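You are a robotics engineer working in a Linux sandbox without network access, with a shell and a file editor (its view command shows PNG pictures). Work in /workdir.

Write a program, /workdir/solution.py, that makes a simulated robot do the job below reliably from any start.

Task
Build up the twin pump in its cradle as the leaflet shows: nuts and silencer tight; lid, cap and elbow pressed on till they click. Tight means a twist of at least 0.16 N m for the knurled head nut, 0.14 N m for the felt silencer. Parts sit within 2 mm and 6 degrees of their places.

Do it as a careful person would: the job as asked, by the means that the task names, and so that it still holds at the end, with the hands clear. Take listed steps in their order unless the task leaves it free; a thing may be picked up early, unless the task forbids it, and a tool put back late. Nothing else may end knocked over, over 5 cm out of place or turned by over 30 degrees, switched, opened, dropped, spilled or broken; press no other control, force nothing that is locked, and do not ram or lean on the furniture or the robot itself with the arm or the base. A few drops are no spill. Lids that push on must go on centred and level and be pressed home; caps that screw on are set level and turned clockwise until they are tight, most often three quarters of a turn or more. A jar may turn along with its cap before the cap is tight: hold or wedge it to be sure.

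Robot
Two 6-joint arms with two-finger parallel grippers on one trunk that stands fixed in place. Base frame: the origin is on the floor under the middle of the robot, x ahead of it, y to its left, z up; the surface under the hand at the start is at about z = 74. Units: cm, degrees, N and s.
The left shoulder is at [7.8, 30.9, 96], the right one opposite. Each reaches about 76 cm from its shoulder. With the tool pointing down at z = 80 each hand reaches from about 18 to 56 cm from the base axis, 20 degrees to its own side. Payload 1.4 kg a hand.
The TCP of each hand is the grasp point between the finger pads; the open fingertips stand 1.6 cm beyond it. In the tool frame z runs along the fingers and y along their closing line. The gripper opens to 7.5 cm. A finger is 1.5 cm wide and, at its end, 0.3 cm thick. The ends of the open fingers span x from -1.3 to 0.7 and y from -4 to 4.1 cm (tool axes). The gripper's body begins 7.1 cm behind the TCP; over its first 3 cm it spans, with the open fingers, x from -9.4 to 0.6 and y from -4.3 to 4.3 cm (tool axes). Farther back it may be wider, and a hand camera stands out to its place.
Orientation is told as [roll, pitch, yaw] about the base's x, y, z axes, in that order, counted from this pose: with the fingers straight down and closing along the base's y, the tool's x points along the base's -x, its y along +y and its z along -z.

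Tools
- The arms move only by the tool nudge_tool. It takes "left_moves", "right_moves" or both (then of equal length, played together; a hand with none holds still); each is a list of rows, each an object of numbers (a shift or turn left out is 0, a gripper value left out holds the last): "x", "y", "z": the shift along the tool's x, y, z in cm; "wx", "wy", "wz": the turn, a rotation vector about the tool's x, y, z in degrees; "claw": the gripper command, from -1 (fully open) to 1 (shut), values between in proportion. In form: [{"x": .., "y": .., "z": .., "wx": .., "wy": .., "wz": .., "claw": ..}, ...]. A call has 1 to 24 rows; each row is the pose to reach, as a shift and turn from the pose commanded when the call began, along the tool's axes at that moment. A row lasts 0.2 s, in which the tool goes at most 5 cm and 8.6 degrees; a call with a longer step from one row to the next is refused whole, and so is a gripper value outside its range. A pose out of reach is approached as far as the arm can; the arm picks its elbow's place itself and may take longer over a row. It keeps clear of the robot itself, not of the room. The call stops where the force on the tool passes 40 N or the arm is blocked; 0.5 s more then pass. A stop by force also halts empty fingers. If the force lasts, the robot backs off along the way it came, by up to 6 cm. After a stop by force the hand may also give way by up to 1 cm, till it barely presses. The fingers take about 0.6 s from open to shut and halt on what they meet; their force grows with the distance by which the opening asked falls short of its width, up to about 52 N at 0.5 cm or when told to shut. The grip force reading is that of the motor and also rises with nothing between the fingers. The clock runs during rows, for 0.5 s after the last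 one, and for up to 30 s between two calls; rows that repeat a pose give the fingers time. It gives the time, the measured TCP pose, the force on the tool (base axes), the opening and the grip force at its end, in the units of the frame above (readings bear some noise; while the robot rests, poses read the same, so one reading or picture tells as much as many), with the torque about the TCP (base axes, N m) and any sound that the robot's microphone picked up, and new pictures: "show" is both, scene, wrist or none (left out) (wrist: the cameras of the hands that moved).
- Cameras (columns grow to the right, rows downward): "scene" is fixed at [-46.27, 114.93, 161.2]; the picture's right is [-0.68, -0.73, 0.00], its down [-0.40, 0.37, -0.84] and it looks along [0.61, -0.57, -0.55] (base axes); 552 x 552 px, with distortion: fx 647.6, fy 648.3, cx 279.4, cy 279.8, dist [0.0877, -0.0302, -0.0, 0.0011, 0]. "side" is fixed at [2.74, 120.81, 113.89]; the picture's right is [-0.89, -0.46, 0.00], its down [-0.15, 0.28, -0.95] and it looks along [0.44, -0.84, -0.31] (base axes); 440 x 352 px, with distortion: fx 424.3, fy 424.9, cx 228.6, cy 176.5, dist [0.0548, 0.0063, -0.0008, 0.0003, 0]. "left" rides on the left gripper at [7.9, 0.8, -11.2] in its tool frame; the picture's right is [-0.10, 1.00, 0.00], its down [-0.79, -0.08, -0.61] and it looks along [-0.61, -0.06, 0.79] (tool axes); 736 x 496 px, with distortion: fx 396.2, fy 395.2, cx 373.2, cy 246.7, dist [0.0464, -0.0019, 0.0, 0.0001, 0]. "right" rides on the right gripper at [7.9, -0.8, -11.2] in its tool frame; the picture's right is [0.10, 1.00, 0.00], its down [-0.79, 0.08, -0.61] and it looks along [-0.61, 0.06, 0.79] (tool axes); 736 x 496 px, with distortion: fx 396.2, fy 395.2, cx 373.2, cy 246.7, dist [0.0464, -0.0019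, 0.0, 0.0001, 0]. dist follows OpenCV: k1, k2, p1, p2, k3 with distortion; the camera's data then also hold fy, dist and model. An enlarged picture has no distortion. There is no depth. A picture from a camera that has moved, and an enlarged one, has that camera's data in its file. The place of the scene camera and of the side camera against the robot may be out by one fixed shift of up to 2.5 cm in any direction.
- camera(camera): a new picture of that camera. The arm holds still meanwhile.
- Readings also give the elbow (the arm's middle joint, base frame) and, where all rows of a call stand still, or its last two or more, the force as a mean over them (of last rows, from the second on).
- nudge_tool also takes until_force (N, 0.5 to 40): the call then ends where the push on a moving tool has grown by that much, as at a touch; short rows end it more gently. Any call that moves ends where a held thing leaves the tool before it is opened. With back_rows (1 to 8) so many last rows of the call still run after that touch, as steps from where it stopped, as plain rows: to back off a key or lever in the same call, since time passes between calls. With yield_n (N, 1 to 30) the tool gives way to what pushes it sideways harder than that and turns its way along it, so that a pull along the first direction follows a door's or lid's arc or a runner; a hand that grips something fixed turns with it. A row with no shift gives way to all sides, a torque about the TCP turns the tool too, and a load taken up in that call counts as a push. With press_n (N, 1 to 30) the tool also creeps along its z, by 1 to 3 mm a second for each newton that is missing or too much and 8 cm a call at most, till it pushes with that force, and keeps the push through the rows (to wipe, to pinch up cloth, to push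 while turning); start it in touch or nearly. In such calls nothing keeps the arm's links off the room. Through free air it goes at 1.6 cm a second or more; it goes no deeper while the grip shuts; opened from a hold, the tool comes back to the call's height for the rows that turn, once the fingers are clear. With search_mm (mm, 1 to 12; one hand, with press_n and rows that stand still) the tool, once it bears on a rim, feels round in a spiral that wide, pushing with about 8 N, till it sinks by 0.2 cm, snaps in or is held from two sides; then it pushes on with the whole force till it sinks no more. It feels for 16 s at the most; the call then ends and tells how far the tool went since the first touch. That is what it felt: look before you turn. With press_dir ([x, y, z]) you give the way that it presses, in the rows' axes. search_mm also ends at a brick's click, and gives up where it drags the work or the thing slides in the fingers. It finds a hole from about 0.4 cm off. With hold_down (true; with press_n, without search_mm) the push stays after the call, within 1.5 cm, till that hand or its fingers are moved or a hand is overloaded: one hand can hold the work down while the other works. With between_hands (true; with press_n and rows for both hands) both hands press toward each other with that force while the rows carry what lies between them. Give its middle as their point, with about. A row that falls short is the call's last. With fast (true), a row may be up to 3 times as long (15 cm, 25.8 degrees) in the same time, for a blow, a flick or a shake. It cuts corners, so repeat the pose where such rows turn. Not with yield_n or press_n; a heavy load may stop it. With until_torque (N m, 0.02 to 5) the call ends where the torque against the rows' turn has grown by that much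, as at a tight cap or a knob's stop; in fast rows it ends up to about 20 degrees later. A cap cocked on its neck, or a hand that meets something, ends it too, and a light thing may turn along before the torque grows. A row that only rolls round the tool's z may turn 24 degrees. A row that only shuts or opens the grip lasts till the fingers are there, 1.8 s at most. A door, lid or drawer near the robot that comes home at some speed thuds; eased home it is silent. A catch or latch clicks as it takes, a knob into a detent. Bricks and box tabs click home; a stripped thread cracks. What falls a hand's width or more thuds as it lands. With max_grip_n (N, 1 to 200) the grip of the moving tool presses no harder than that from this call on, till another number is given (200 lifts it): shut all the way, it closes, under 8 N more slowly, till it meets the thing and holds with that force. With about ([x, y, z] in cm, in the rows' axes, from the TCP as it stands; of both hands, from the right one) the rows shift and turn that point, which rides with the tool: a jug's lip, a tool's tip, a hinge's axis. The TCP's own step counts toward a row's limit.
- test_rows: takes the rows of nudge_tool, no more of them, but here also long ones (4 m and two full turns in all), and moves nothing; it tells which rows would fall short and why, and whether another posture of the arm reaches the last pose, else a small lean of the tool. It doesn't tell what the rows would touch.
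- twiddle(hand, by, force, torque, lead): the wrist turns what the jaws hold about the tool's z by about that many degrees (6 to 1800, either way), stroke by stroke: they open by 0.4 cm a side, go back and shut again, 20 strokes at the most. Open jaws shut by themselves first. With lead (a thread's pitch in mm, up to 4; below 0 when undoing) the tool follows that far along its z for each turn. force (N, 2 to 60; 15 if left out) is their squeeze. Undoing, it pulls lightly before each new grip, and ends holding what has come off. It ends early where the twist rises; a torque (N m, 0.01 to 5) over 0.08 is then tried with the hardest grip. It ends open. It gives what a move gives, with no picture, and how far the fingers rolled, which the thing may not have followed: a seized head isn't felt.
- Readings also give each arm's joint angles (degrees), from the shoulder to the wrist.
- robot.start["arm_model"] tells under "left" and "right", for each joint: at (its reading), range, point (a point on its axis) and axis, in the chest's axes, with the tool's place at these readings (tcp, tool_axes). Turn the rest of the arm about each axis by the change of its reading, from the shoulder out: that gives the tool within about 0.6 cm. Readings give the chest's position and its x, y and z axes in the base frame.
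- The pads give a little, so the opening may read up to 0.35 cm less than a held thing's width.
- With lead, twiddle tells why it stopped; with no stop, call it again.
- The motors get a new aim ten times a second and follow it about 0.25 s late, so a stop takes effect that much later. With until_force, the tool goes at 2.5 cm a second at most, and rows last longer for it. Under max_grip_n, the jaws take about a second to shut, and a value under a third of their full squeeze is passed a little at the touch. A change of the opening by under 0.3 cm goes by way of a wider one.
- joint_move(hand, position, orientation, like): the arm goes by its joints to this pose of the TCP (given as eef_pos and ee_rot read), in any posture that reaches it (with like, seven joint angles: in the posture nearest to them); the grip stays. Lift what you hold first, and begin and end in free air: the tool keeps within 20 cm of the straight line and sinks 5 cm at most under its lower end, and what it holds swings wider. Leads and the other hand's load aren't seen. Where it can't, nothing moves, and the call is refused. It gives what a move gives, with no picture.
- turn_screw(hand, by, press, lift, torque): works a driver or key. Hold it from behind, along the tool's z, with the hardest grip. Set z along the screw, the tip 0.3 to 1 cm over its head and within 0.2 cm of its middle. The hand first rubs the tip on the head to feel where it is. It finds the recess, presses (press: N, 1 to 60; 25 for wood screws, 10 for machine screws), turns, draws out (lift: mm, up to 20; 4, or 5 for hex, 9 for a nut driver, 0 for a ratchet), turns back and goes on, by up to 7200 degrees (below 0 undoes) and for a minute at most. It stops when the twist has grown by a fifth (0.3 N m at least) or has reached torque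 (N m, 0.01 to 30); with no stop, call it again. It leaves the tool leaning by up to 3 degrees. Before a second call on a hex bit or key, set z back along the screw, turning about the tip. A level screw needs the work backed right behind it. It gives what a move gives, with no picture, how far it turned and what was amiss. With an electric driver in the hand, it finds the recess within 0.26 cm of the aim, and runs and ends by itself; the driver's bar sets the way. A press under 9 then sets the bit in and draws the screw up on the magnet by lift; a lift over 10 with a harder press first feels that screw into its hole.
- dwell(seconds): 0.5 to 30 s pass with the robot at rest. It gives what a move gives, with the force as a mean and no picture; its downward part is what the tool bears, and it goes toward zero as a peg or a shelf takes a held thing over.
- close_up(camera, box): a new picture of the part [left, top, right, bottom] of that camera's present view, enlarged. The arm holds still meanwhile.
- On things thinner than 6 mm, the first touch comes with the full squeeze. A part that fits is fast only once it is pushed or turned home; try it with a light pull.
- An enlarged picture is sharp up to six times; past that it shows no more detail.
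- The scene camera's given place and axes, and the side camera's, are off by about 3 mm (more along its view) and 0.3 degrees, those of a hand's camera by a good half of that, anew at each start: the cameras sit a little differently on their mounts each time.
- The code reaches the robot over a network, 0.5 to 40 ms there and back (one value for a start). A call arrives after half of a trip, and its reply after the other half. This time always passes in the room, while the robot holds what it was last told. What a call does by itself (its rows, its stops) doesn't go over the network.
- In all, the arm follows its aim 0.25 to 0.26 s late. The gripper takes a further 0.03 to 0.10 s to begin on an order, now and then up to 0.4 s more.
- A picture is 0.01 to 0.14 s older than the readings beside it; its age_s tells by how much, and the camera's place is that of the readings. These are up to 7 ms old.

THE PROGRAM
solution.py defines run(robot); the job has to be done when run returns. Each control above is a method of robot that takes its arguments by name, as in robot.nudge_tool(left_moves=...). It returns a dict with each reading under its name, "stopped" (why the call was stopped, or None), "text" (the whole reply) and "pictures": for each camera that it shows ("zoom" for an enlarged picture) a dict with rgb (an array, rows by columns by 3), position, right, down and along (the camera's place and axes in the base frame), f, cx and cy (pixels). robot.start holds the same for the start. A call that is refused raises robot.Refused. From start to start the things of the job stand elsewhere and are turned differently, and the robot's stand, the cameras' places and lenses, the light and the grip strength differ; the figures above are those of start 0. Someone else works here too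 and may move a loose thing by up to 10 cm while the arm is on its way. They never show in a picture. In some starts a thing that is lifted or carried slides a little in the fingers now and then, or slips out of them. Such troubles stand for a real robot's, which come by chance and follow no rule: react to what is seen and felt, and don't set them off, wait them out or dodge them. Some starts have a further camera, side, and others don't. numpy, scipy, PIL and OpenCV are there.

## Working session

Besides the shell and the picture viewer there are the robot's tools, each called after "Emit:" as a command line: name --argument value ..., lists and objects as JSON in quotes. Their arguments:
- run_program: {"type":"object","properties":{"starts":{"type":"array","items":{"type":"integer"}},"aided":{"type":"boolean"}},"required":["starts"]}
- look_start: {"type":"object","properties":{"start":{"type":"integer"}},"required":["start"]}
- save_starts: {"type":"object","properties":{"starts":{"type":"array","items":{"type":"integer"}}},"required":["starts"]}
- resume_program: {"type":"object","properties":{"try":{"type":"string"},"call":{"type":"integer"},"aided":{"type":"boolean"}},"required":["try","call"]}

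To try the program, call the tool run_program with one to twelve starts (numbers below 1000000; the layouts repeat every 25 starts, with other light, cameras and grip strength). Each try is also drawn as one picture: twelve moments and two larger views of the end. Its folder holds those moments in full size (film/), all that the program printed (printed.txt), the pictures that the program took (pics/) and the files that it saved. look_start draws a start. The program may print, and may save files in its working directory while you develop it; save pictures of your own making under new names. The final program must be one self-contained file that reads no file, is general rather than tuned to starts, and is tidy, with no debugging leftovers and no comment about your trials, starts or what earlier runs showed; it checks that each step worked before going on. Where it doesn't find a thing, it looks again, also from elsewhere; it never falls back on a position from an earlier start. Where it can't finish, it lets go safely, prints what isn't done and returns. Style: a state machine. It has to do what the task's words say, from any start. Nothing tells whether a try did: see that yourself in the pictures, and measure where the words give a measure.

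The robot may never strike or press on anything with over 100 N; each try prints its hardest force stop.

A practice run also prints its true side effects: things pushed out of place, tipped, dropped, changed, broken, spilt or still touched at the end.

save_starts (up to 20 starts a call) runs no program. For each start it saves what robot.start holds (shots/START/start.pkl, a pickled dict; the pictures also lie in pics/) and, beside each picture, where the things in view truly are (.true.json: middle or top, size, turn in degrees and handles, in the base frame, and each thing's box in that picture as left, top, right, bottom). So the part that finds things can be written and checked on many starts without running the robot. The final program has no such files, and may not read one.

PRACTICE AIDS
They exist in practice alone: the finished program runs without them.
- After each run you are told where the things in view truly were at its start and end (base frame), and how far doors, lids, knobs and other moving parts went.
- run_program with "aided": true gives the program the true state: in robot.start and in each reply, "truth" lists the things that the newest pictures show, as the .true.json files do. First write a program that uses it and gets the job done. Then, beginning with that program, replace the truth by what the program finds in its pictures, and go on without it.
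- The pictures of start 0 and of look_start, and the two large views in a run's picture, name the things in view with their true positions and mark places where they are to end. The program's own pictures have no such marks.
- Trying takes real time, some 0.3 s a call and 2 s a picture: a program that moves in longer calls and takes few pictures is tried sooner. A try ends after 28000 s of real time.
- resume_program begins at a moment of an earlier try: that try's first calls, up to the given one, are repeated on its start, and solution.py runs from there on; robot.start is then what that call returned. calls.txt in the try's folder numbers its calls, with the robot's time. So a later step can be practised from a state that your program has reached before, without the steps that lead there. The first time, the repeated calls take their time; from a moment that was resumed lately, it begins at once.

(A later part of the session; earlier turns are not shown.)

```bash
cd /workdir; cat src/h_job.py
```

```text
# ---------------------------------------------------------------- the job

class Step:
    """One part of the leaflet and its seat in the pump's frame."""

    def __init__(self, kind, x, y, z, yaw=0.0):
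        self.kind, self.seat = kind, pose([x, y, z], yaw=yaw)
        self.clear = max(kind.lead + 1.5, 19.5 - z if abs(y) > 3 else 0)
        self.tilts = (0, 10, 20, 30, 40) if kind in (NUT, ELBOW, SILENCER) else (10, 20) if kind is LID else (0, 10, 20)


def leaflet_steps():
    steps = [Step(CAPACITOR, 6, 0, 7.93), Step(LID, -4.5, 0, 10.1), Step(CAP, 6, 0, 13.47)]
    for kind, z in ((SLEEVE, 10.7), (PLATE, 13.96), (REED, 14.9), (GASKET, 14.9)):
        steps += [Step(kind, 0, y, z) for y in BANKS]
    steps += [Step(BLACK_HEAD, 0, 6, 15.2), Step(SILVER_HEAD, 0, -6, 15.2, 180)]
    steps += [Step(NUT, x, y, 17.3) for y in BANKS for x in STUDS]
    return steps + [Step(ELBOW, 0, -7.2, 16.63), Step(SILENCER, 0, 7.2, 16.75), Step(PIPE, 0, 0, 16.5)]


class Plan:
    """Which hand takes which part how, where it brings it, and the state that does so."""

    def __init__(self, cost, hand, part, grasp, target, then):
        self.cost, self.hand, self.part, self.grasp, self.target, self.then = cost, hand, part, grasp, target, then


class Planner:
    """Finds ways to get a part to its seat: straight, by way of a place on the table, after clearing a way to it, or
    after dragging it nearer.

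    An end is a plan for a part wherever it lies: to seat it or, if it has fallen over, to stand it up.
    """

    TILTS = [*range(-40, 46, 5), 48, 51, 55]

    def __init__(self, bench, fitter, step, failed=()):
        self.bench, self.fitter, self.hands, self.step, self.failed = bench, fitter, (fitter, fitter.other), step, failed
        bench.margin = Bench.USUAL
        self.ends = {step.kind: [end for grasp in step.kind.grasps(step.tilts) for end in self.seating(grasp, grasp)]}

    def plan(self):
        """The best plan for any of the loose parts of the kind, or None."""
        parts = self.bench.parts(self.step.kind) if self.ends[self.step.kind] else []
        for part in parts:
            if part.kind not in self.ends:
                self.ends[part.kind] = list(self.rightings(part))
        ways = self.direct, self.staged, self.cleared, self.dragged
        for margin, way in [*itertools.product((Bench.USUAL, Bench.NARROW), ways), *itertools.product([Bench.LEAST], ways[1:])]:
            self.bench.margin = margin
            plans = [plan for part in parts for plan in way(part, self.bench.obstacles(part))]
            if plans:
                return min(plans, key=lambda plan: plan.cost + 5 * (plan.part.belief < 2))
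        return None

    def seating(self, taken, grasp):
        """The best end on the seat, if any, for a part that is `taken` in one way and then held with this grasp."""
        kind, fitter, pump = self.step.kind, self.fitter, self.bench.gauge.pump
        seats, obstacles, assembly = kind.alike(self.step.seat), self.bench.obstacles(), self.bench.assembly()
        tools = withdrawn(grasp.tool(pump @ seats), 1, 0.6)
        costs = fitter.rate(tools, grasp.loose, obstacles, 20, self.step.clear, 0.05)
        for k, eye in enumerate((inverse(pump) @ tools @ fitter.mount)[:, :3, 3]):
            if np.isfinite(costs[k]):
                hidden = assembly.hides(eye, carry(seats[k], kind.hull) + (kind.lead + 0.5) * UP, 0.3).mean()
                costs[k] += 8 * hidden if hidden < 0.27 else np.inf
        if kind.fastening == "screw":
            free = fitter.free_to_turn(grasp.hold, grasp.wide, pose(0.5 * UP) @ pump @ seats, obstacles)
            room = np.cumprod([np.roll(free, k) for k in range(13)], 0).sum(0)
            costs += np.where(room > 3, 0.3 * (13 - room), np.inf)
        if np.isfinite(costs.min()):
            yield Plan(costs.min() + 0.04 * abs(grasp.tilt), fitter, None, taken, seats[np.argmin(costs)], "bring")

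    def rightings(self, part):
        """The ends for a part that has fallen over."""
        kind, obstacles = self.step.kind, self.bench.obstacles(part)
        for taken in part.kind.grasps(self.TILTS):
            grasp = part.kind.righted(taken)
            if abs(grasp.tilt) <= 60:
                yield from self.seating(taken, grasp)
            for hand in self.hands if abs(grasp.tilt) <= 55 and abs(grasp.tilt) + abs(taken.tilt) > 80 else ():
                poses, ways, costs = self.places(hand, kind, grasp, part.place, obstacles)
                if len(poses):
                    costs += np.minimum(self.direct_costs(kind, poses, obstacles), 9)
                    yield Plan(costs.min() + 6, hand, None, taken, ways[np.argmin(costs)], "stand_up")

    def shunned(self, hand, part, grasp):
        """The added cost of a way that is like those which have gone wrong."""
        return 1.5 * sum(plan.hand is hand and abs(plan.grasp.tilt - grasp.tilt) < 4 and norm(plan.part.place - part.place) < 5
                         for plan in self.failed)

    def direct_costs(self, kind, poses, obstacles):
        """For each pose of the part, the cost of the best end from there."""
        costs = [end.cost + end.hand.pick_costs(kind, end.grasp, poses, obstacles)[0] for end in self.ends[kind]]
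        return np.min(costs + [np.full(len(poses), np.inf)], 0)

    def remoteness(self, poses):
        """How far each pose is beyond the fitter's easy reach."""
        return np.maximum(np.linalg.norm((poses[..., :3, 3] - self.fitter.chain.foot)[..., :2], axis=-1) - 42, 0)

    def direct(self, part, obstacles):
        for end in self.ends[part.kind]:
            cost = end.cost + end.hand.pick_costs(part.kind, end.grasp, part.level[None], obstacles)[0][0]
            if np.isfinite(cost):
                yield Plan(cost + self.shunned(end.hand, part, end.grasp), end.hand, part, end.grasp, end.target, end.then)

    def places(self, hand, kind, grasp, origin, obstacles, toll=0.015):
        """Where a hand can set a part down: the poses, the way it holds the part in each, and the costs.

        Each cm from the origin costs `toll`.
        """
        grid, free = self.bench.floor(2.0)
        room = obstacles.gaps(grid[free] + 0.5 * UP, kind.radius, 4.0)
        spots, room = upright_poses(grid[free], [0], TABLE)[room > 1.0], room[room > 1.0]
        far = np.linalg.norm((spots[:, :3, 3] - hand.chain.foot)[:, :2], axis=1)
        worth = room - 0.2 * self.remoteness(spots) - 0.2 * np.maximum(np.abs(far - 36 - 0.35 * grasp.tilt) - 8, 0)
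        best = np.argsort(toll * np.linalg.norm(spots[:, :3, 3] - origin, axis=1) - worth)[:30]
        poses = upright_poses(spots[best, :3, 3], range(0, kind.period or 1, 20), TABLE)
        costs, ways = hand.pick_costs(kind, grasp, poses, obstacles)
        costs += toll * np.linalg.norm(poses[:, :3, 3] - origin, axis=1)
        return (values[np.isfinite(costs)] for values in (poses, ways, costs))

    def takes(self, part, obstacles):
        """Which hands can take the part with which grasps, and at what cost; the best first."""
        grasps = part.kind.grasps(self.TILTS)
        for offer in (grasps * (self.bench.margin > 0), [variant for grasp in grasps for variant in grasp.squeezed()]):
            takes = [(hand.pick_costs(part.kind, grasp, part.level[None], obstacles)[0][0] + 0.03 * abs(grasp.tilt)
                      + 0.08 * abs(grasp.sway) + self.shunned(hand, part, grasp), hand, grasp)
                     for hand in self.hands for grasp in offer]
            takes = sorted((take for take in takes if np.isfinite(take[0])), key=lambda take: take[0])
            if takes:
                break
        return takes

    def staged(self, part, obstacles):
        halfway = []
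        for cost, hand, grasp in self.takes(part, obstacles)[:6]:
            poses, ways, puts = self.places(hand, part.kind, grasp.plain(), part.place, obstacles)
            if len(poses):
                totals = cost + puts + self.direct_costs(part.kind, poses, obstacles)
                if np.isfinite(totals.min()):
                    return [Plan(totals.min(), hand, part, grasp, ways[np.argmin(totals)], "stage")]
                totals = cost + puts + 0.3 * self.remoteness(poses)
                if self.remoteness(poses[np.argmin(totals)]) < self.remoteness(part.pose) - 4:
                    halfway.append(Plan(totals.min() + 10, hand, part, grasp, ways[np.argmin(totals)], "stage"))
        return halfway

    def cleared(self, part, obstacles):
        """Plans that set aside a neighbour which keeps the hands from the part."""
        near = [other for other in self.bench.loose if other is not part and not other.rest and norm(other.place - part.place) < 16]
        blockers = {other: cost for cost, hand, grasp in self.takes(part, self.bench.obstacles(part, *near))[3::-1] for other in near
                    if np.isinf(hand.pick_costs(part.kind, grasp, part.level[None], Shape().add(other.kind.berth, other.pose))[0])}
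        for other, later in blockers.items():
            obstacles = self.bench.obstacles(other)
            elsewhere = Shape().add(obstacles).prism(circle(14, part.place[:2], 12), TABLE - 1, TABLE + 0.1)
            for cost, hand, grasp in self.takes(other, obstacles)[:2]:
                _, ways, puts = self.places(hand, other.kind, grasp.plain(), other.place, elsewhere)
                if len(ways):
                    yield Plan(later + cost + puts.min(), hand, other, grasp, ways[np.argmin(puts)], "stage")

    def dragged(self, part, obstacles):
        kind = part.kind
        if part.rest or kind.rim is None:
            return
        shifts = np.array([length * level_dir(angle) for angle in range(0, 360, 15) for length in (3, 5, 7, 10, 13)])
        track = carry(part.level, kind.bulk) + shifts[:, None, None] * np.linspace(0, 1, 8)[:, None, None]
        gaps = obstacles.gaps(track, 0.0, 2.5).min(2)
        free = (gaps > np.minimum(0.5 * gaps[:, :1] - 0.1, 1.0)).all(1) & (track[:, -1, :, 0].min(1) > Bench.NEAR_EDGE + 2)
        shifts, gaps = shifts[free], gaps[free]
        if not len(shifts):
            return
        ends = upright_poses(part.place + shifts, [yaw_of(part.pose)], TABLE)
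        for hand in self.hands:
            if norm((part.place - hand.chain.foot)[:2]) > 78:
                continue
            later = np.min([hand.pick_costs(kind, grasp, ends, obstacles)[0] + 0.06 * grasp.tilt
                            for grasp in kind.grasps([0, 15, 30, 40])], 0)
            far = np.linalg.norm((ends[:, :3, 3] - hand.chain.foot)[:, :2], axis=1)
            hemmed = 9 - obstacles.gaps(ends[:, :3, 3] + 10 * UP, 0.0, 9.0)
            totals = np.minimum(later, 6 + 0.3 * np.abs(far - 40) + hemmed) + 0.05 * np.linalg.norm(shifts, axis=1) - 0.5 * gaps.min(1)
            best, shunned = np.inf, [plan.grasp for plan in self.failed if plan.hand is hand and plan.then == "drag"]
            for k in np.argsort(totals)[:40]:
                if totals[k] + 1.5 > best:
                    break
                cost, hook = hand.hook(part, shifts[k], obstacles, shunned)
                if totals[k] + cost < best:
                    best = totals[k] + cost
                    yield Plan(best, hand, part, hook, shifts[k], "drag")


class Job:
    """The state machine. Each state is a method that returns the name of the next one."""

    MOVES, TROUBLES, STROKES = 30, 12, 24
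    AT_THE_SEAT = ("insert", "start_thread", "screw", "release", "check", "inspect", "retake")

    def __init__(self, robot):
        self.robot, self.mishaps = robot, (Trouble, robot.Refused, ArithmeticError, LookupError, ValueError)
        self.bench = Bench(Gauge())
        self.hands = [Hand(robot, side, self.bench) for side in ("left", "right")]
        for hand, other in zip(self.hands, self.hands[::-1]):
            hand.other = other
        self.steps = leaflet_steps()
        self.fitter = self.plan = self.broken_off = None
        self.moves, self.troubles, self.failed, self.fast = 0, 0, [], False
        self.state = "prepare"

    def run(self):
        while self.state:
            self.advance()

    def advance(self):
        try:
            self.state = getattr(self, self.state)()
        except self.mishaps as trouble:
            print("%s: %s" % (self.state, trouble))
            self.troubles += 1
            if self.state != "recover":
                self.broken_off = self.state
            self.state = "recover" if self.troubles <= self.TROUBLES else "give_up"

    @property
    def step(self):
        return self.steps[0]

    @property
    def needed(self):
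        return [step.kind for step in self.steps]

    @property
    def sought(self):
        """The kinds to look for: all that are needed, and the next one fallen over if it has given trouble."""
        return self.needed + self.step.kind.fallen * (self.moves > 1 or self.moves > 0 and self.step.kind in self.lacking())

    def lacking(self, belief=1):
        """The kinds of which fewer parts are known so well than are still needed."""
        known = [part.kind.upright for part in self.bench.loose if part.belief >= belief]
        return [kind for kind in KINDS if known.count(kind) < self.needed.count(kind)]

    def use(self, hand):
        hand.other.park()
        return hand

    # -- getting to know the bench

    def prepare(self):
        for hand in self.hands:
            hand.leave(0, max(100 - hand.tool[2, 3], 1))
            hand.park()
            hand.find_mount()
        return "find_pump"

    def find_pump(self):
        for view, camera in self.overviews():
            fit = self.bench.find_pump(view, camera)
            if fit:
                self.bench.place_pump(camera @ fit.pose)
                self.bench.note_leaflet(view, self.bench.gauge.pump @ inverse(fit.pose), Shape())
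                return "calibrate"
        raise Trouble("the pump is not in sight")

    def overviews(self):
        """Pictures of the table with their cameras' poses: from the fixed cameras first, then from the hands."""
        for name in ("scene", "side"):
            if name in self.robot.start["pictures"]:
                view = View(self.robot.start["pictures"][name])
                yield view, view.stated
                view = View(self.robot.camera(camera=name)["pictures"][name])
                yield view, view.stated
        for hand in self.hands:
            for joints in self.use(hand).outlooks()[:6]:
                hand.travel(joints)
                yield hand.picture(), hand.camera

    def calibrate(self):
        """Learns each arm's errors by looking at the pump from several sides."""
        pump = self.bench.gauge.pump
        self.fitter = self.hands[0 if pump[1, 3] > 0 else 1]
        marks = carry(pump, np.r_[dots(11, (4, 8), (4, 3), (0, 0)), dots(18, (3.4, 6)), dots(1, (6, 11))])
        for hand in (self.fitter, self.fitter.other):
            postures = self.use(hand).outlooks(400)
            worth = np.sqrt(hand.sees(postures, marks, Shape(), 55.0)).sum(1)
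            seen = 0
            for _ in range(7):
                joints = postures[np.argmax(worth)]
                worth *= 1 - np.exp(-(np.linalg.norm(postures - joints, axis=1) / 60) ** 2)
                hand.travel(joints)
                seen += hand.see_pump(hand.picture(), None, 4, 2500)
                if seen == 3:
                    break
            else:
                raise Trouble("the pump doesn't show to the %s hand" % hand.side)
        return "survey"

    def survey(self):
        self.search(KINDS, belief=2)
        doubted = self.lacking(2)
        self.bench.loose = [part for part in self.bench.loose if part.belief > 1 or part.kind in doubted]
        return "choose"

    def search(self, kinds, near=None, belief=1):
        """Looks over the table with both hands till each part of these kinds has been seen `belief` times."""
        if not set(kinds) & set(self.lacking(belief)):
            return
        grid, free = self.bench.floor(2.0)
        cells = grid[free] + UP
        need = np.ones(len(cells)) if near is None else 0.02 + (np.linalg.norm(cells - near, axis=1) < 13)
        offers, heeded = {}, []
        for hand in self.hands:
            postures = hand.outlooks()
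            offers[hand] = postures, hand.sees(postures, cells, self.bench.blinds())
        last = next((hand for hand in self.hands if hand is getattr(self.plan, "hand", None)), self.fitter.other)
        for _ in range(28):
            gains = {hand: offers[hand][1] @ need * (1 if hand is last else 0.5) for hand in self.hands}
            last = max(self.hands, key=lambda hand: gains[hand].max())
            joints, values = (offer[np.argmax(gains[last])] for offer in offers[last])
            need *= 1 - 0.95 * np.sqrt(values)
            values[:] = 0
            self.use(last).travel(joints, Arm.OPEN)
            last.look_around(self.sought)
            wanted = set(kinds) & set(self.lacking(belief))
            if not wanted:
                return
            for part in self.bench.loose:
                spot = np.linalg.norm(cells - part.place, axis=1) < 3
                if part.belief < belief and part not in heeded:
                    need[spot] += 4
                    heeded.append(part)
                elif part.belief >= belief:
                    need[spot] = 0

    # -- planning

    def choose(self):
        if not self.steps:
            return "finish"
        kind = self.step.kind
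        self.plan, self.moves = None, self.moves + 1
        if self.moves > self.MOVES:
            return "give_up"
        if not self.bench.parts(kind):
            self.search([kind])
        self.plan = Planner(self.bench, self.fitter, self.step, self.failed).plan()
        if self.plan is None:
            self.bench.loose = [part for part in self.bench.loose if part.kind.upright is not kind and part.belief > 1]
            self.troubles += 2
            raise Trouble("no %s can be found and taken" % kind.name)
        return "approach"

    # -- moving parts

    def approach(self):
        plan, hand, part = self.plan, self.use(self.plan.hand), self.plan.part
        if plan.then != "drag":
            part.pose = hand.pick_costs(part.kind, plan.grasp, part.level[None], self.bench.obstacles(part))[1][0]
        hand.travel(hand.joints_for(withdrawn(plan.grasp.tool(part.level), 1.5, Hand.CLEAR)), plan.grasp.wide)
        before = part.place
        form = part.kind
        hand.look_around(self.sought)
        if part.kind is not form:
            return "choose"
        seen = hand.see_part(part, 0.6)
        self.bench.loose = [other for other in self.bench.loose if other is not part and not (seen and other.clashes(part))]
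        if seen is not False:
            self.bench.loose.append(part)
        if not seen:
            self.failed.append(plan)
            self.moves += 1
            self.search([form.upright], before)
            return "choose"
        tool = plan.grasp.tool(part.level)
        tools = [tool, shifted(tool, plan.target)] if plan.then == "drag" else [tool]
        if norm(part.place - before) > 1.5 or not hand.has_room(tools, plan.grasp.wide, part):
            return "choose"
        return "drag" if plan.then == "drag" else "take"

    def drag(self):
        plan, before = self.plan, self.plan.part.place
        plan.hand.drag(plan.part, plan.grasp, plan.target)
        if (plan.part.place - before) @ unit(plan.target) < 0.7:
            self.failed.append(plan)
        return "choose"

    def take(self):
        hand, part = self.plan.hand, self.plan.part
        hand.pick(part, self.plan.grasp)
        if hand.askew or hand.barely_holds:
            print("the %s has slid in the fingers" % part.kind.name)
            self.failed.append(self.plan)
            return "set_down"
        return self.plan.then

    def stage(self):
        self.plan.hand.put(self.plan.target, self.needed)
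        return "choose"

    def stand_up(self):
        self.plan.hand.right()
        return self.stage()

    def bring(self):
        hand, seat = self.fitter, self.plan.target
        hand.right()
        hand.travel(hand.joints_for(shifted(self.bench.gauge.pump @ seat, self.step.clear * UP) @ inverse(hand.hold)))
        view = hand.picture()
        hand.see_hold(view)
        hand.see_pump(view)
        return "set_down" if hand.askew else "insert"

    def insert(self):
        hand, seat, kind = self.fitter, self.plan.target, self.step.kind
        self.fast = False
        for _ in range(4):
            hand.settle(shifted(self.bench.gauge.pump @ seat, hand.over(seat) * UP) @ inverse(hand.hold),
                        hand.hold[:3, 3], 0.12, 0.5, 1.5, 3)
            hand.slide(shifted(self.bench.gauge.pump @ seat, (kind.lead + 0.6) * UP) @ inverse(hand.hold), 1.0)
            hand.line_up(seat, kind.lead + 0.45)
            clicks = hand.clicks
            drop = max(0.35 - lowest_tip(inverse(hand.hold)), 0.6) if kind is GASKET else 0.35
            hand.enter(seat, drop if kind is GASKET else -0.6, 18 if kind.fastening == "click" else 7)
            if kind.fastening == "click":
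                self.fast = hand.clicks > clicks
                if self.fast:
                    return "release"
            elif kind.fastening == "screw":
                if hand.over(seat) < kind.lead - 0.17:
                    return "start_thread"
            elif hand.over(seat) < min(kind.lead - 0.3, drop + 0.3):
                return "release"
            hand.leave(9, kind.lead + 1 - hand.over(seat), 0.8)
        raise Trouble("the %s doesn't go on" % kind.name)

    def start_thread(self):
        """Turns the part into its thread before the fingers first let go of it."""
        hand, part, seat = self.fitter, self.plan.part, self.plan.target
        spot = shifted(self.bench.gauge.pump @ seat, hand.over(seat) * UP)
        yaws = hand.yaw_at(spot, hand.hold) - np.arange(0, 220, 5.0)
        free = hand.free_to_turn(hand.hold, hand.grasp.wide, upright_poses(spot[None, :3, 3], yaws, spot[2, 3]),
                                 self.bench.obstacles())
        hand.swing(spot, hand.hold, yaws[np.argmin(np.r_[True, free[3:], False]) + 1], 4.0,
                   push=hand.SCREW_PUSH, until_torque=0.3)
        height = hand.over(seat)
        hand.relax()
        hand.feel_hold()
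        if height > part.kind.lead - 0.15:
            raise Trouble("the %s hasn't caught its thread" % part.kind.name)
        part.pose, hand.part = shifted(seat, hand.over(seat) * UP), None
        hand.grip(hand.grasp.loose, 2)
        hand.grip(hand.grasp.wide)
        return "screw"

    def screw(self):
        """Runs the part down stroke by stroke till it withstands a firm twist."""
        hand, part, seat, gauge = self.fitter, self.plan.part, self.plan.target, self.bench.gauge
        grasp, begin, end = hand.stroke_plan(part.kind, gauge.pump @ seat, self.bench.obstacles())
        spot = shifted(gauge.pump @ part.pose, 0.3 * UP)
        goal = grasp.tool(pose(spot[:3, 3], yaw=np.clip(hand.yaw_at(spot, grasp.hold), end, begin)))
        if norm((goal - hand.tool)[:3, 3]) > 2:
            hand.travel(hand.joints_for(shifted(goal, (grasp.depth + 1.5) * UP)), grasp.wide)
        hand.slide(goal, 1.5)
        for _ in range(self.STROKES):
            hand.swing(shifted(gauge.pump @ part.pose, 0.3 * UP), grasp.hold, begin, 8.0)
            if not hand.see_seated(part, 50.0):
                raise Trouble("the %s doesn't show on its thread" % part.kind.name)
            height = (part.pose - seat)[2, 3]
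            part.pose = shifted(seat, height * UP)
            spot = gauge.pump @ part.pose
            hand.settle(grasp.tool(pose(spot[:3, 3], yaw=begin)), hand.TIPS, 0.12, 0.1, 1.5, 4)
            hand.grip(0.0)
            self.fast = hand.wind(spot, grasp.hold, end, 8.0 if height > 0.24 else 4.0)
            hand.relax()
            hand.grip(grasp.wide)
            if self.fast:
                hand.lift_off(part)
                return "check"
        raise Trouble("the %s doesn't get tight" % part.kind.name)

    def release(self):
        hand, part = self.fitter, self.plan.part
        part.pose, hand.part = self.plan.target, None
        hand.grip(hand.grasp.loose, 2)
        hand.lift_off(part)
        return "check"

    def check(self):
        """Looks whether the part sits as it should."""
        hand, part, seat, kind = self.fitter, self.plan.part, self.plan.target, self.step.kind
        hand.grip(min(self.plan.grasp.width + 3, Arm.OPEN))
        part.pose = seat
        if not hand.see_seated(part):
            return "inspect"
        return self.judge()

    def inspect(self):
        """Looks for the part on its seat from other sides."""
        hand, part, seat, pump = self.fitter, self.plan.part, self.plan.target, self.bench.gauge.pump
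        postures = hand.outlooks()
        marks = carry(pump @ seat, part.kind.hull[part.kind.hull[:, 2] > part.kind.height / 2])
        for joints in postures[np.argsort(-hand.sees(postures, marks, self.bench.blinds(), 30.0).sum(1))[:3]]:
            hand.travel(joints, Arm.OPEN)
            part.pose = seat
            if hand.see_seated(part):
                return self.judge()
        print("the %s is not on its seat" % part.kind.name)
        return "choose"

    def judge(self):
        """Names the state that follows on seeing the part at its seat."""
        part, kind = self.plan.part, self.step.kind
        miss = inverse(self.plan.target) @ part.pose
        placed = norm(miss[:2, 3]) < 0.3 and tilt_of(miss) < 6 and (not kind.period or abs(yaw_of(miss)) < 6)
        if kind.fastening == "screw" and placed and not self.fast:
            return "screw"
        if not placed or miss[2, 3] > 0.3 or kind.fastening and not self.fast:
            return "retake"
        self.bench.fitted.append(part)
        self.steps.pop(0)
        self.moves, self.troubles, self.failed = 0, 0, []
        return "choose"

    def retake(self):
        """Takes hold of a part that sits badly, to fit it anew."""
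        hand, part, grasp, seat = self.fitter, self.plan.part, self.fitter.grasp, self.plan.target
        print("the %s doesn't sit right" % part.kind.name)
        self.troubles += 2
        if self.troubles > self.TROUBLES:
            return "give_up"
        where = self.bench.gauge.pump @ part.pose
        hand.travel(hand.joints_for(shifted(grasp.tool(where), self.step.clear * UP)), grasp.wide)
        hand.slide(shifted(grasp.tool(where), 0.5 * UP), 1.0)
        hand.seize(part, grasp, where)
        hand.leave(20, max(part.kind.lead + 1 - hand.over(seat), 0.5), 0.8)
        return "insert"

    # -- trouble and the end

    def recover(self):
        """Gets the hands clear, takes stock of what they hold, and names the state to go on with."""
        plan, dropped = self.plan, False
        for hand in self.hands:
            if hand.part and not hand.holds:
                hand.part, dropped = None, True
            hand.back_off()
        if self.broken_off in ("prepare", "find_pump", "calibrate", "survey"):
            return "find_pump" if self.broken_off == "calibrate" else self.broken_off
        if plan is None:
            return "choose"
        if plan.hand.part:
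            again = plan not in self.failed and self.broken_off != "set_down" and not plan.hand.askew
            self.failed.append(plan)
            return plan.then if again else "set_down"
        if self.broken_off in self.AT_THE_SEAT:
            return "inspect"
        if dropped:
            self.bench.loose.append(plan.part)
        else:
            self.failed.append(plan)
        return "choose"

    def set_down(self):
        """Puts the held part on a free place of the table, nearby if it can."""
        hand, planner = self.plan.hand, Planner(self.bench, self.fitter, self.step)
        origin = carry(hand.tool, hand.hold[:3, 3])
        for share, toll in itertools.product((1.0, 0.6, 0.0), (0.3, 0.015)):
            _, ways, costs = planner.places(hand, hand.part.kind, hand.as_held(share), origin, self.bench.obstacles(), toll)
            if len(ways):
                hand.put(ways[np.argmin(costs)], self.needed, share)
                return "choose"
        raise Trouble("no place for the %s" % hand.part.kind.name)

    def give_up(self):
        """Sets down what is held, takes the hands away and tells what is left to do."""
        for hand in sorted(self.hands, key=lambda hand: not hand.holds):
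            for _ in range(4):
                with contextlib.suppress(*self.mishaps):
                    hand.part = hand.part if hand.holds else None
                    hand.back_off()
                    if hand.part:
                        self.set_down()
                    hand.park()
                    break
            else:
                print("the %s hand stays where it is" % hand.side)
        print("Not done: " + ", ".join(step.kind.name for step in self.steps))
        return None

    def finish(self):
        for hand in self.hands:
            hand.park()
        print("The pump is built up.")
        return None


def run(robot):
    Job(robot).run()
```

```bash
cd /workdir; cat src/g_hand.py
```

```text
# ---------------------------------------------------------------- looking and handling

class Trouble(Exception):
    """A step did not go as planned."""


def withdrawn(tools, straight, rise):
    """Tool poses lifted by `rise`: straight up for the first stretch, then also back along the fingers."""
    back = UP - tools[..., :3, 2]
    lifted = np.array(tools)
    lifted[..., :3, 3] += min(rise, straight) * UP + max(rise - straight, 0) * back / back[..., 2:]
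    return lifted


class Hand(Arm):
    """An arm at work on the bench."""

    CLEAR = 8.5
    RAKE_WIDTH, RAKE_PUSH, SCREW_PUSH = 1.0, 6.0, 3.0
    FIRM, TIGHT = 0.37, 0.48
    RAKES = np.array([leaning(sway, tilt) @ turn([0, 0, roll]) for sway in (-40, -15, 0, 15, 40)
                      for tilt in (-20, 0, 15, 30, 40, 45, 50, 55, 60, 64) for roll in (-90, -65, -45, -28, 0, 28, 45, 65, 90)])
    TRUNK_RAKES = np.array([leaning(sway, tilt) @ turn([0, 0, roll]) for sway in (-30, -10, 10, 30)
                            for tilt in (-45, -37, -32) for roll in (-90, -60, -10, 10, 60, 90)])

    def __init__(self, robot, side, bench):
        super().__init__(robot, side, bench.gauge)
        self.bench, self.other = bench, None
        self.lens = View(robot.start["pictures"][side])
        self.part = self.grasp = self.hold = self.first_hold = None
        self.random = np.random.default_rng(0)

    # -- getting about

    def bulk(self):
        """The room that this arm takes up."""
        centres = np.r_[carry(self.tool, hand_balls(self.side, self.width)[0]), self.chain.forward(self.joints)[0][2:]]
        shape = Shape().solid((centres[:, None] + 4.5 * np.r_[np.eye(3), -np.eye(3)]).reshape(-1, 3))
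        return shape.prism(circle(7, self.chain.foot[:2], 8), 86, 125)

    def obstacles(self):
        return self.bench.obstacles().add(self.other.bulk())

    def travel(self, joints, width=None):
        """Goes to a posture by a clear way. The fingers first go to `width`, where nothing is in their way."""
        obstacles = self.obstacles()
        if width is not None and abs(width - self.width) > 0.2:
            if min(Space(self, obstacles, each).gaps(self.joints[None])[0] for each in np.linspace(self.width, width, 4)) < 0.5:
                self.back_off()
            self.grip(width)
        load = carry(self.hold, self.part.kind.bulk) if self.part else None
        path = Space(self, obstacles, self.width, load).route(self.joints, joints)
        if path is None:
            raise Trouble("no clear way")
        if not self.follow(path, 3.0 if self.part else 4.0):
            raise Trouble("the arm was stopped on its way")
        if self.astray:
            self.regain()

    def slide(self, goal, pace=1.5, **options):
        if not self.glide(goal, pace, **options):
            raise Trouble("the hand met something")

    def park(self):
        sign = self.chain.sign
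        joints = self.joints_for(pose([22, -52 * sign, 102], leaning(-50 * sign, 5)))
        if np.abs(joints - self.joints).max() > 8:
            self.travel(joints)

    def rate(self, tools, width, obstacles, straight, rise, need, spare=2.0):
        """The cost of working at each of these poses and of leaving it upward; infinite if that can't be done."""
        costs, space = np.zeros(len(tools)), Space(self, obstacles, width)
        heights = np.linspace(0, rise, int(rise / 2.2) + 2)
        postures = [self.joints_for(withdrawn(tools, straight, height)) for height in heights]
        slack = np.min([self.slack(joints) for joints in postures], 0)
        costs += np.where(slack > spare, 0.1 * np.maximum(12 - slack, 0) + 0.003 * np.abs(postures[0][:, 5]), np.inf)
        narrowest = np.full(len(tools), 1.2)
        for joints in postures:
            alive = np.flatnonzero(np.isfinite(costs) & (narrowest > need))
            if len(alive):
                narrowest[alive] = np.minimum(narrowest[alive], space.gaps(joints[alive], 1.2, graze=2.0))
                if need < 0:
                    costs[alive[space.own_gaps(joints[alive], 1.2) < -0.12]] = np.inf
        return np.where(narrowest > need, costs + 2 * (1.2 - narrowest) + 12 * np.maximum(0.05 - narrowest, 0), np.inf)

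    def pick_costs(self, kind, grasp, poses, obstacles):
        """For each pose of a part, the cost of the best way to reach it with this grasp, and that way."""
        ways = poses[:, None] @ kind.alike(np.eye(4))
        tools = grasp.tool(ways.reshape(-1, 4, 4))
        costs = self.rate(tools, grasp.wide, obstacles, 1.5, self.CLEAR, self.bench.margin)
        if len(poses) == 1 and np.isfinite(costs.min()):
            eyes = (withdrawn(tools, 1.5, self.CLEAR) @ self.mount)[:, :3, 3]
            marks = carry(poses[0], hoop(0.7 * kind.radius, 0.7 * kind.height, count=4))
            costs += 6 * np.mean([obstacles.hides(mark, eyes) for mark in marks], 0) ** 2
        costs = costs.reshape(len(poses), -1)
        return costs.min(1), ways[np.arange(len(poses)), costs.argmin(1)]

    def hook(self, part, shift, obstacles, shunned):
        """The best way to set a fingertip behind an edge of a part to rake it along, and its cost.

        Ways like the `shunned` ones cost more.
        """
        kind, ahead, level = part.kind, unit(shift), part.level
        rotations = np.r_[turn([0, 0, heading(part.place - self.chain.foot)]) @ self.RAKES, self.TRUNK_RAKES]
        points, fingers = finger_ends(self.RAKE_WIDTH) @ rotations.transpose(0, 2, 1), rotations[:, :, 2]
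        lows = points[..., 2].min(1)

        def section(dip):
            """What of the fingers lies within `dip` of their lowest point: its middle, and its outline about that."""
            under = np.where(points[..., 2:] < lows[:, None, None] + dip, points, np.nan)
            middles = np.c_[(np.nanmax(under, 1) + np.nanmin(under, 1))[:, :2] / 2, lows + dip]
            return middles, np.nan_to_num((under - middles[:, None]) * [1, 1, 0])

        fronts = [middles @ ahead + (outlines @ ahead).max(1) for middles, outlines in map(section, (0.1, 0.6))]
        slopes = np.degrees(np.arctan2(0.5, fronts[1] - fronts[0]))
        tilts = np.degrees(np.arccos(-fingers[:, 2]))
        costs = 0.02 * tilts + 0.12 * np.maximum(35 - slopes, 0) + 0.003 * (1 + unit(fingers * [1, 1, 0]) @ ahead) * tilts ** 2
        for hook in shunned:
            costs += 3 * (Rotation.from_matrix(hook.tool(level)[:3, :3].T @ rotations).magnitude() < 0.35)
        dips = [min(0.6, kind.rim - 0.1)]
        middles, outlines = section(dips[0])
        behind = kind.extent(-ahead @ level[:3, :3], (outlines @ level[:3, :3])[..., :2]).max(1) + 0.15
        places, totals = [level[:3, 3] - behind[:, None] * ahead + kind.rim * UP - middles], [costs]
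        for x, y, radius in kind.holes:
            dips.append(min(0.6 * radius, 0.6))
            middles, outlines = section(dips[-1])
            places.append(carry(level, [x, y, kind.rim]) - middles)
            totals.append(np.where(np.linalg.norm(outlines, axis=2).max(1) < radius, costs + (1 if radius > 0.4 else 4), np.inf))
        tools = np.tile(np.eye(4), (len(places) * len(rotations), 1, 1))
        tools[:, :3, :3], tools[:, :3, 3] = np.tile(rotations, (len(places), 1, 1)), np.concatenate(places)
        totals = np.concatenate(totals)
        for share, rise in ((0, self.CLEAR), (1, self.CLEAR), (0.5, 1.0)):
            totals[totals > 14] = np.inf
            alive = np.flatnonzero(np.isfinite(totals))
            if not len(alive):
                return np.inf, None
            totals[alive] += self.rate(pose(share * shift) @ tools[alive], self.RAKE_WIDTH, obstacles, 1.5, rise,
                                       1.6 * self.bench.margin) / 3
        best = np.argmin(totals)
        edge, way = divmod(best, len(rotations))
        return totals[best], Grasp(inverse(tools[best]) @ level, self.RAKE_WIDTH, round(tilts[way]), dips[edge], 0.0)

    def outlooks(self, count=200):
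        """Random postures high over the table."""
        draws = self.random.uniform([20, -80, 90, -10, -115], [62, 80, 112, 55, 115], (8 * count, 5))
        joints = self.joints_for(np.array([
            pose(self.chain.foot * [1, 1, 0] + far * level_dir(swing) + z * UP, leaning(swing, tilt) @ turn([0, 0, roll]))
            for far, swing, z, tilt, roll in draws]))
        joints = joints[self.slack(joints) > 6]
        gaps, heights = Space(self, self.obstacles(), self.OPEN).room(joints, 4.0)
        return joints[(gaps > 3.5) & (heights > 12)][:count]

    def sees(self, joints, points, blinds, far=52.0):
        """For each posture, how steeply the camera sees each point; 0 where it doesn't see it well."""
        cover, values = self.cover(), []
        for camera in self.true(joints) @ self.mount:
            seen = carry(inverse(camera), points)
            good = Bench.well_seen(self.lens, camera, points, far) & self.lens.holds(self.lens.project(seen), 35)
            good[good] = ~cover.hides(np.zeros(3), seen[good], 0.5) & ~blinds.hides(camera[:3, 3], points[good], 0.8)
            values.append(good * ((camera[2, 3] - points[:, 2]) / np.linalg.norm(seen, axis=1)) ** 2)
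        return np.array(values)

    # -- looking

    def cover(self, load=True):
        """What the hand puts before its camera, in the camera's frame."""
        shape = Shape().add(hand_cover(self.width), inverse(self.mount))
        return shape.add(self.part.kind.shape, inverse(self.mount) @ self.hold) if self.part and load else shape

    def zoom(self, points, sharpness=55.0):
        return self.close_up(self.lens, carry(inverse(self.camera), points), sharpness)

    def find_mount(self):
        """Finds how the camera sits on the hand, from the fingers at two openings."""
        doubt = adjoint(self.mount) @ spread(0.12, 0.25) @ adjoint(self.mount).T
        for width in (2.6, self.OPEN):
            self.grip(width, 3)
            fit = Fit(self.picture(), finger_shape(self.side, self.width), inverse(self.mount), doubt).run(2, 500)
            if fit.score > 0.4:
                self.mount, doubt = inverse(fit.pose), fit.left

    def sight(self, view, shape, where, own, cover, on_pump=False, keep=2, tries=800):
        """Fits a shape that should stand at `where`, give or take `own` and what the gauge leaves open."""
        rows = -adjoint(inverse(where) @ self.tool) @ self.sensitivity(self.links)
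        if on_pump:
            rows[:, Gauge.PUMP] = adjoint(inverse(where) @ self.gauge.pump)
        doubt = rows @ self.gauge.doubt @ rows.T + own
        return Fit(view, shape, inverse(self.camera) @ where, doubt, cover).run(keep, tries), rows

    def trust(self, fit, rows):
        self.gauge.learn(rows, fit.doubt, fit.offset, fit.left)

    def see_pump(self, view, extra=None, keep=2, tries=800):
        """Sets the gauge by the pump in this picture. True if the pump showed well enough."""
        cover = self.cover()
        if extra:
            cover.add(extra.kind.shape, inverse(self.camera) @ self.gauge.pump @ extra.pose)
        fit, rows = self.sight(view, self.bench.assembly(), self.gauge.pump, spread(0.01, 0.05), cover, True, keep, tries)
        if fit.score > 0.55 and fit.count > 90:
            self.trust(fit, rows)
            return True
        return False

    def coloured(self, view, kind, fit, blinds, groups):
        """Tells whether a fitted part shows in the colours of its kind, or in the first few of them."""
        hidden = self.bench.mask(view, self.camera, blinds.add(self.cover(), self.camera))
        return kind.paint.match(view, fit.pose[None], hidden, groups)[0][0] > 0.6

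    def look_around(self, kinds):
        """Brings what is known of the table up to date with a new picture, and returns the picture."""
        view = self.picture()
        self.see_pump(view)
        self.bench.note_leaflet(view, self.camera, self.cover())
        self.bench.scan(view, self.camera, self.cover(), kinds)
        return view

    def see_part(self, part, doubt):
        """Measures a loose part anew from close by. True if it is there, False if not, None if too much of it is hidden."""
        kind = part.kind
        view = self.zoom(carry(part.pose, kind.hull * [1 + 2 * doubt / kind.radius, 1 + 2 * doubt / kind.radius, 1]))
        cover = self.cover().add(self.bench.obstacles(part), inverse(self.camera))
        own = spread([doubt, doubt, 0.04], [kind.LEAN, kind.LEAN, 8 * doubt if kind.period else 0.1])
        fit, rows = self.sight(view, kind.shape, part.level, own, cover)
        in_sight, in_all = (len(Fit(view, kind.shape, fit.guess, own, each).visible(fit.guess)[0]) for each in (cover, None))
        if fit.count < 25 or in_sight < 0.35 * in_all and fit.score < 0.7:
            return None
        groups = 0 if fit.score > 0.65 and doubt < 0.3 else 1 if fit.score > 0.8 and fit.count > 50 else None
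        if fit.score < 0.55 or not self.coloured(view, kind, fit, self.bench.blinds(), groups):
            return False
        self.trust(fit, rows)
        part.pose, part.rank, part.belief = self.camera @ fit.pose, fit.score, Part.SURE
        return True

    def see_seated(self, part, sharpness=40.0):
        """Measures how a part sits on the pump, near where it should. True if it shows there."""
        kind = part.kind
        view = self.zoom(carry(self.gauge.pump @ part.pose, kind.hull * max(2.6 / kind.radius, 1)), sharpness)
        self.see_pump(view, part)
        cover = self.cover().add(self.bench.assembly(), inverse(self.camera) @ self.gauge.pump)
        doubt = spread([0.08, 0.08, 0.3], [1.5, 1.5, 2.0 if kind.period else 0.1])
        fit, _ = self.sight(view, kind.shape, self.gauge.pump @ part.pose, doubt, cover, True)
        if fit.score < 0.55 or fit.count < 25 or not self.coloured(view, kind, fit, Shape(), 1):
            return False
        part.pose = inverse(self.gauge.pump) @ self.camera @ fit.pose
        return True

    @property
    def holds(self):
        return self.part is not None and abs(self.width - self.grasp.width + 0.15) < 0.45

    def feel_hold(self):
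        if not self.holds:
            raise Trouble("the %s is not in the fingers" % self.part.kind.name)

    def see_hold(self, view):
        """Measures how the part lies in the fingers. Raises Trouble if it isn't there."""
        kind, cover = self.part.kind, self.cover(load=False).add(self.bench.assembly(), inverse(self.camera) @ self.gauge.pump)
        self.feel_hold()
        lever = adjoint(inverse(self.first_hold) @ pose([0, 0, 1.0]))

        def fitted(shift, swing, tries):
            doubt = lever @ spread([shift, 0.04, shift], [0.8, swing, 0.8]) @ lever.T
            return Fit(view, kind.shape, inverse(self.mount) @ self.first_hold, doubt, cover).run(2, tries)
        fit = fitted(0.1, 1.5, 300)
        if fit.score < 0.78:
            slid = fitted(0.6, 10.0, 1500)
            if slid.score > max(fit.score + 0.08, 0.65) and slid.count > 0.75 * fit.count:
                fit = slid
        if fit.score < 0.45:
            raise Trouble("the %s doesn't show in the fingers" % kind.name)
        self.hold = self.mount @ fit.pose
        if norm(fit.offset[:3]) > 0.3 or norm(fit.offset[3:]) > 4:
            self.first_hold = self.hold

    @property
    def askew(self):
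        """Whether the held part has turned, or slid aside or too deep into the fingers."""
        slid = step_of(inverse(self.grasp.hold) @ self.hold)
        return norm(slid[3:]) > 10 or norm(slid[:2]) > 0.9 or slid[2] > 0.45

    @property
    def barely_holds(self):
        return (inverse(self.grasp.hold) @ self.hold)[2, 3] < -max(0.5 * self.grasp.depth, 0.3)

    # -- handling loose parts

    def pick(self, part, grasp):
        """From above a part that has just been measured, takes it and lifts it clear."""
        straight = 1.5 if part.rest else 0.5
        self.slide(withdrawn(grasp.tool(part.pose), straight, min(grasp.depth + 0.8, 4.0)), 2.0)
        if self.see_part(part, 0.2) is False:
            raise Trouble("the %s is no longer there" % part.kind.name)
        self.slide(withdrawn(grasp.tool(part.pose), straight, 0.5), 1.0)
        self.seize(part, grasp, part.pose)
        self.bench.loose.remove(part)
        self.leave(straight, self.CLEAR, 1.5)
        self.see_hold(self.zoom(carry(self.tool @ self.hold, part.kind.hull + np.sign(part.kind.hull - 0.1))))

    def seize(self, part, grasp, where):
        """With the fingers about a part, brings them to their place and shuts them."""
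        goal, nip = grasp.tool(where), (0, 0, 1.0)
        self.settle(shifted(goal, 0.3 * UP), nip, 0.08, 0.2, 1.5, 4)
        self.settle(goal, nip, 0.1, 0.08, 1.5, 3)
        if (self.tool - goal)[2, 3] > 0.15:
            self.sink((self.tool - goal)[2, 3], np.zeros(6))
        self.grip(grasp.width + 0.5)
        hold = grasp.aside @ inverse(self.tool) @ where
        self.grip(0.0)
        if abs(self.width - grasp.width + 0.15) > 0.4:
            self.grip(grasp.wide)
            raise Trouble("the fingers missed the %s" % part.kind.name)
        hold[1, :] = grasp.hold[1, :]
        self.hold = self.first_hold = pose(hold[:3, 3], Rotation.from_matrix(hold[:3, :3]).as_matrix())
        self.part, self.grasp = part, Grasp(self.hold, grasp.width, grasp.tilt, grasp.depth)

    def right(self):
        """Goes over to the held part's upright frame, if it was taken as it lay fallen over."""
        kind = self.part.kind
        if kind is not kind.upright:
            self.part.kind, self.grasp = kind.upright, kind.righted(self.grasp)
            self.hold, self.first_hold = self.hold @ kind.lie, self.first_hold @ kind.lie

    def as_held(self, share=1.0):
        """The grasp that the hand has now, allowing for this share of the part's turn in the fingers."""
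        turned = turn(share * turn_of(self.hold[:3, :3] @ self.grasp.hold[:3, :3].T))
        hold = pose(self.hold[:3, 3], turned @ self.grasp.hold[:3, :3])
        hold = hold @ pose(UP * min(carry(inverse(hold) @ self.hold, self.part.kind.hull)[:, 2].min(), 0))
        return Grasp(hold, self.grasp.width, self.grasp.tilt, self.grasp.depth)

    def leave(self, straight, rise, pace=2.0):
        """Lifts the hand clear."""
        tool = self.tool
        bend = withdrawn(tool, straight, min(straight, rise))
        self.follow(self.eased(np.r_[between(tool, bend), between(bend, withdrawn(tool, straight, rise))]), pace)

    def back_off(self):
        """Takes the hand up out of whatever it was at; empty fingers open first."""
        self.relax()
        if self.part is None:
            self.grip(min(max(self.width + 1.2, 2.5), self.OPEN), 2)
        tool = self.tool
        over_pump = self.gauge.pump_origin is not None and norm((tool - self.gauge.pump)[:2, 3]) < 12.5
        rise = (BED + 25 if over_pump else TABLE + self.CLEAR + 2) - tool[2, 3]
        if rise > 0.5:
            self.leave(20 if over_pump else 1.5, rise, 1.2)

    def lift_off(self, part):
        """Lifts the open fingers straight up from a part on the pump, till they are above it and above the studs."""
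        top = BED + max(part.place[2] + part.kind.height, 18.3)
        self.leave(20, top + 2.2 - carry(self.tool, self.TIPS)[2], 1.3)

    def has_room(self, tools, width, *without):
        """Tells whether the hand can still come down to these poses, by what is known now."""
        obstacles = self.bench.obstacles(*without)
        return np.isfinite(self.rate(np.array(tools), width, obstacles, 1.5, self.CLEAR, self.bench.margin - 0.2, 0.5)).all()

    def put(self, where, kinds, share=1.0):
        """Sets the held part down on the table, after a look for parts of these kinds in its way."""
        part = self.part
        self.travel(self.joints_for(withdrawn(self.as_held(share).tool(where), 1.5, self.CLEAR)))
        with contextlib.suppress(Trouble):
            self.see_hold(self.look_around(kinds))
        self.feel_hold()
        goal = self.as_held(share).tool(where)
        if not self.has_room([goal], self.grasp.wide) or any(Part(part.kind, where).clashes(each) for each in self.bench.loose):
            raise Trouble("the %s can't be set down here" % part.kind.name)
        self.slide(withdrawn(goal, 1.5, 1.5), 2.0)
        self.feel_hold()
        self.settle(shifted(goal, 0.6 * UP), self.hold[:3, 3], 0.3, 0.2, 0.8, 4)
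        self.touch_down(goal)
        self.bear(-2.0 * UP, self.hold[:3, 3])
        self.relax()
        part.pose, part.rest = self.tool @ self.hold, 0.0
        part.pose = part.level
        self.bench.loose.append(part)
        for width in (max(self.width + 0.25, self.grasp.width + 0.15), self.grasp.loose + 0.2, self.grasp.wide):
            self.grip(width, 2)
        self.part = None
        self.leave(1.5, self.CLEAR)

    def drag(self, part, hook, shift):
        """From above a part, sets a fingertip behind one of its edges and rakes it in for as long as it follows."""
        self.slide(withdrawn(hook.tool(part.pose), 1.5, 2.0), 2.0)
        self.see_part(part, 0.2)
        goal, ahead, stride = hook.tool(part.pose), unit(shift), 0.15 + 2 * hook.depth
        self.settle(shifted(goal, (hook.depth + 0.35) * UP), self.TIPS, 0.08, 0.2, 2.5, 6)
        self.touch_down(goal)
        self.bear(-self.RAKE_PUSH / 2 * UP, self.TIPS)
        start, origin, touch = self.tool, part.place, carry(inverse(hook.hold), self.TIPS)
        seen = True
        for gone in np.arange(stride, norm(shift) + 0.8 + stride, stride):
            before = carry(self.tool, self.TIPS)
            pulled = self.glide(shifted(start, gone * ahead), 0.5, push=self.RAKE_PUSH)
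            tips = carry(self.tool, self.TIPS)
            part.pose = shifted(part.pose, 0.8 * (tips - before) * [1, 1, 0])
            seen_before, seen = seen, self.see_part(part, 0.5)
            if not (pulled and (seen or seen_before)) or (part.place - origin) @ ahead > norm(shift) - 0.3:
                break
            if seen and (tips - carry(part.pose, touch)) @ ahead > stride:
                break
        self.relax()
        self.leave(1.5, self.CLEAR)

    def sink(self, depth, owed):
        """Aims the tool lower by `depth`, and makes up what is `owed` sideways and in turn. Returns how far it sank.

        What the move leaves open is written back to `owed`.
        """
        before, point = self.tool, self.hold[:3, 3] if self.part else (0, 0, 1.5)
        owed[2] = -depth
        change = self.best_change(owed, point, np.array([0.05, 0.05, 0.08, 0.8, 0.8, 0.6]))
        owed -= self.rates(point) @ change
        way, lag = np.sign(change), self.aim - self.joints
        self.send(self.short_rows([self.aim + change + np.where(way * lag < 0.15, self.leads(way) - lag, 0)]))
        return (carry(before, point) - carry(self.tool, point))[2]

    def touch_down(self, goal):
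        """Lowers the tool in short steps till it rests on something near this pose."""
        short, owed = 0.0, np.zeros(6)
        for _ in range(12):
            height = (self.tool - goal)[2, 3]
            depth = np.clip(0.6 * height, 0.15, 0.4)
            short = max(short + depth - self.sink(depth, owed) - 0.03, 0)
            if short > 0.2 and height < 0.6 or short > 0.6 or height < -0.7:
                return

    # -- fitting

    def line_up(self, seat, height):
        """Brings the held part exactly over its seat, by pictures of both."""
        kind = self.part.kind
        for _ in range(4):
            spot = self.gauge.pump @ seat
            self.settle(shifted(spot, height * UP) @ inverse(self.hold), self.hold[:3, 3], 0.05, 0.15, 0.8, 6)
            before = inverse(self.gauge.pump) @ self.tool @ self.hold
            view = self.zoom(np.r_[carry(self.tool @ self.hold, kind.hull), carry(spot, kind.hull)], 42.0)
            self.see_hold(view)
            if self.askew:
                raise Trouble("the %s lies askew in the fingers" % kind.name)
            if not (self.see_pump(view) or self.see_pump(self.picture())):
                raise Trouble("the pump doesn't show under the %s" % kind.name)
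            after = inverse(self.gauge.pump) @ self.tool @ self.hold
            if np.linalg.norm(carry(after, kind.bulk[[0, -1]]) - carry(before, kind.bulk[[0, -1]]), axis=1).max() < 0.2:
                break
        self.settle(shifted(self.gauge.pump @ seat, height * UP) @ inverse(self.hold), self.hold[:3, 3], 0.05, 0.2, 0.8, 5)

    def over(self, seat):
        """How high the held part is over its seat."""
        return (self.tool @ self.hold - self.gauge.pump @ seat)[2, 3]

    def enter(self, seat, depth, limit):
        """Lowers the held part till it is `depth` over its seat, clicks, or withstands a push of `limit` newtons."""
        clicks, short, force, owed = self.clicks, 0.0, 0.0, np.zeros(6)
        for _ in range(60):
            height, lead = self.over(seat), self.part.kind.lead
            if height <= depth or force >= limit or self.clicks > clicks:
                break
            if short < 0.35:
                down = min(0.25 if height > lead - 0.4 else 0.6, max(height - max(depth, 0), 0) + 0.2)
                if height > lead + 0.05:
                    owed = self.miss(self.gauge.pump @ seat @ inverse(self.hold), self.hold[:3, 3])
                sank = max(self.sink(down, owed), 0)
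                short = max(short + (down - sank) * (0.5 if self.over(seat) > lead + 0.3 else 1) - 0.05, 0)
            else:
                force = max(force + 2.0, 5.0)
                self.bear(-force * UP, self.hold[:3, 3])
                if height - self.over(seat) > 0.3 and self.over(seat) > 0.6:
                    self.relax()
                    short = force = 0.0
            self.feel_hold()
        self.relax()

    # -- screwing

    def free_to_turn(self, hold, width, poses, obstacles):
        """For each pose of a part that is held so, whether the hand can stand there with ease."""
        tools = poses @ inverse(hold)
        return (self.rate(tools, width, obstacles, 20, 1.0, 0.1) < 3.2) & (self.joints_for(tools)[:, 2] > Chain.BEND + 28)

    def stroke_plan(self, kind, spot, obstacles):
        """The grasp that turns a part farthest at this spot, and the yaws at which a stroke begins and ends."""
        yaws = heading(spot[:3, 3] - self.chain.foot) + np.arange(130, -131, -5.0)
        poses, best = upright_poses(spot[None, :3, 3], yaws, spot[2, 3]), (0, None, 0, 0)
        for grasp in kind.grasps((13, 8, 20, 28)):
            free = self.free_to_turn(grasp.hold, grasp.wide, poses, obstacles)
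            for first, last in np.flatnonzero(np.diff(np.r_[False, free, False])).reshape(-1, 2):
                if last - first > best[0] + 3:
                    best = last - first, grasp, yaws[first], yaws[last - 1]
        if best[0] < 8:
            raise Trouble("no room to turn the %s" % kind.name)
        return best[1:]

    def yaw_at(self, spot, hold):
        """The yaw of a part held so, counted on from the arm's heading without a jump."""
        ahead = heading(spot[:3, 3] - self.chain.foot)
        return ahead + wrap(yaw_of(self.tool @ hold) - ahead)

    def swing(self, spot, hold, yaw, pace, **options):
        """Turns the hand about the upright line through the spot. False if it was stopped."""
        now = self.yaw_at(spot, hold)
        poses = upright_poses(spot[None, :3, 3], np.linspace(now, yaw, int(abs(yaw - now) / 3) + 2)[1:], spot[2, 3])
        return self.follow(self.joints_for(poses @ inverse(hold)), pace, fast=pace > 4, **options)

    @property
    def twist(self):
        """The clockwise torque that the hand puts on what it holds, friction included."""
        return self.reply[self.side + "_ft_torque"][2]

    def wind(self, spot, hold, end, pace):
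        """One clockwise stroke as far as the yaw `end`. True if the part has become tight on the way.

        The twist that counts as tight leaves room for the friction that the reading includes.
        """
        if self.swing(spot, hold, end, pace, push=self.SCREW_PUSH, until_torque=0.25) and self.twist < self.FIRM:
            return False
        stride, firm = 4.0, 0
        for _ in range(14):
            yaw = self.yaw_at(spot, hold)
            if yaw < end - 9 or self.chain.slack(self.aim) < -1.4:
                break
            self.swing(spot, hold, yaw - stride, 3.0, push=self.SCREW_PUSH)
            stride, firm = np.clip(yaw - self.yaw_at(spot, hold) + 1.5, 4.0, 6.0), firm + (self.twist > self.FIRM)
            if self.twist > self.TIGHT or firm > 5:
                return True
        return False
```

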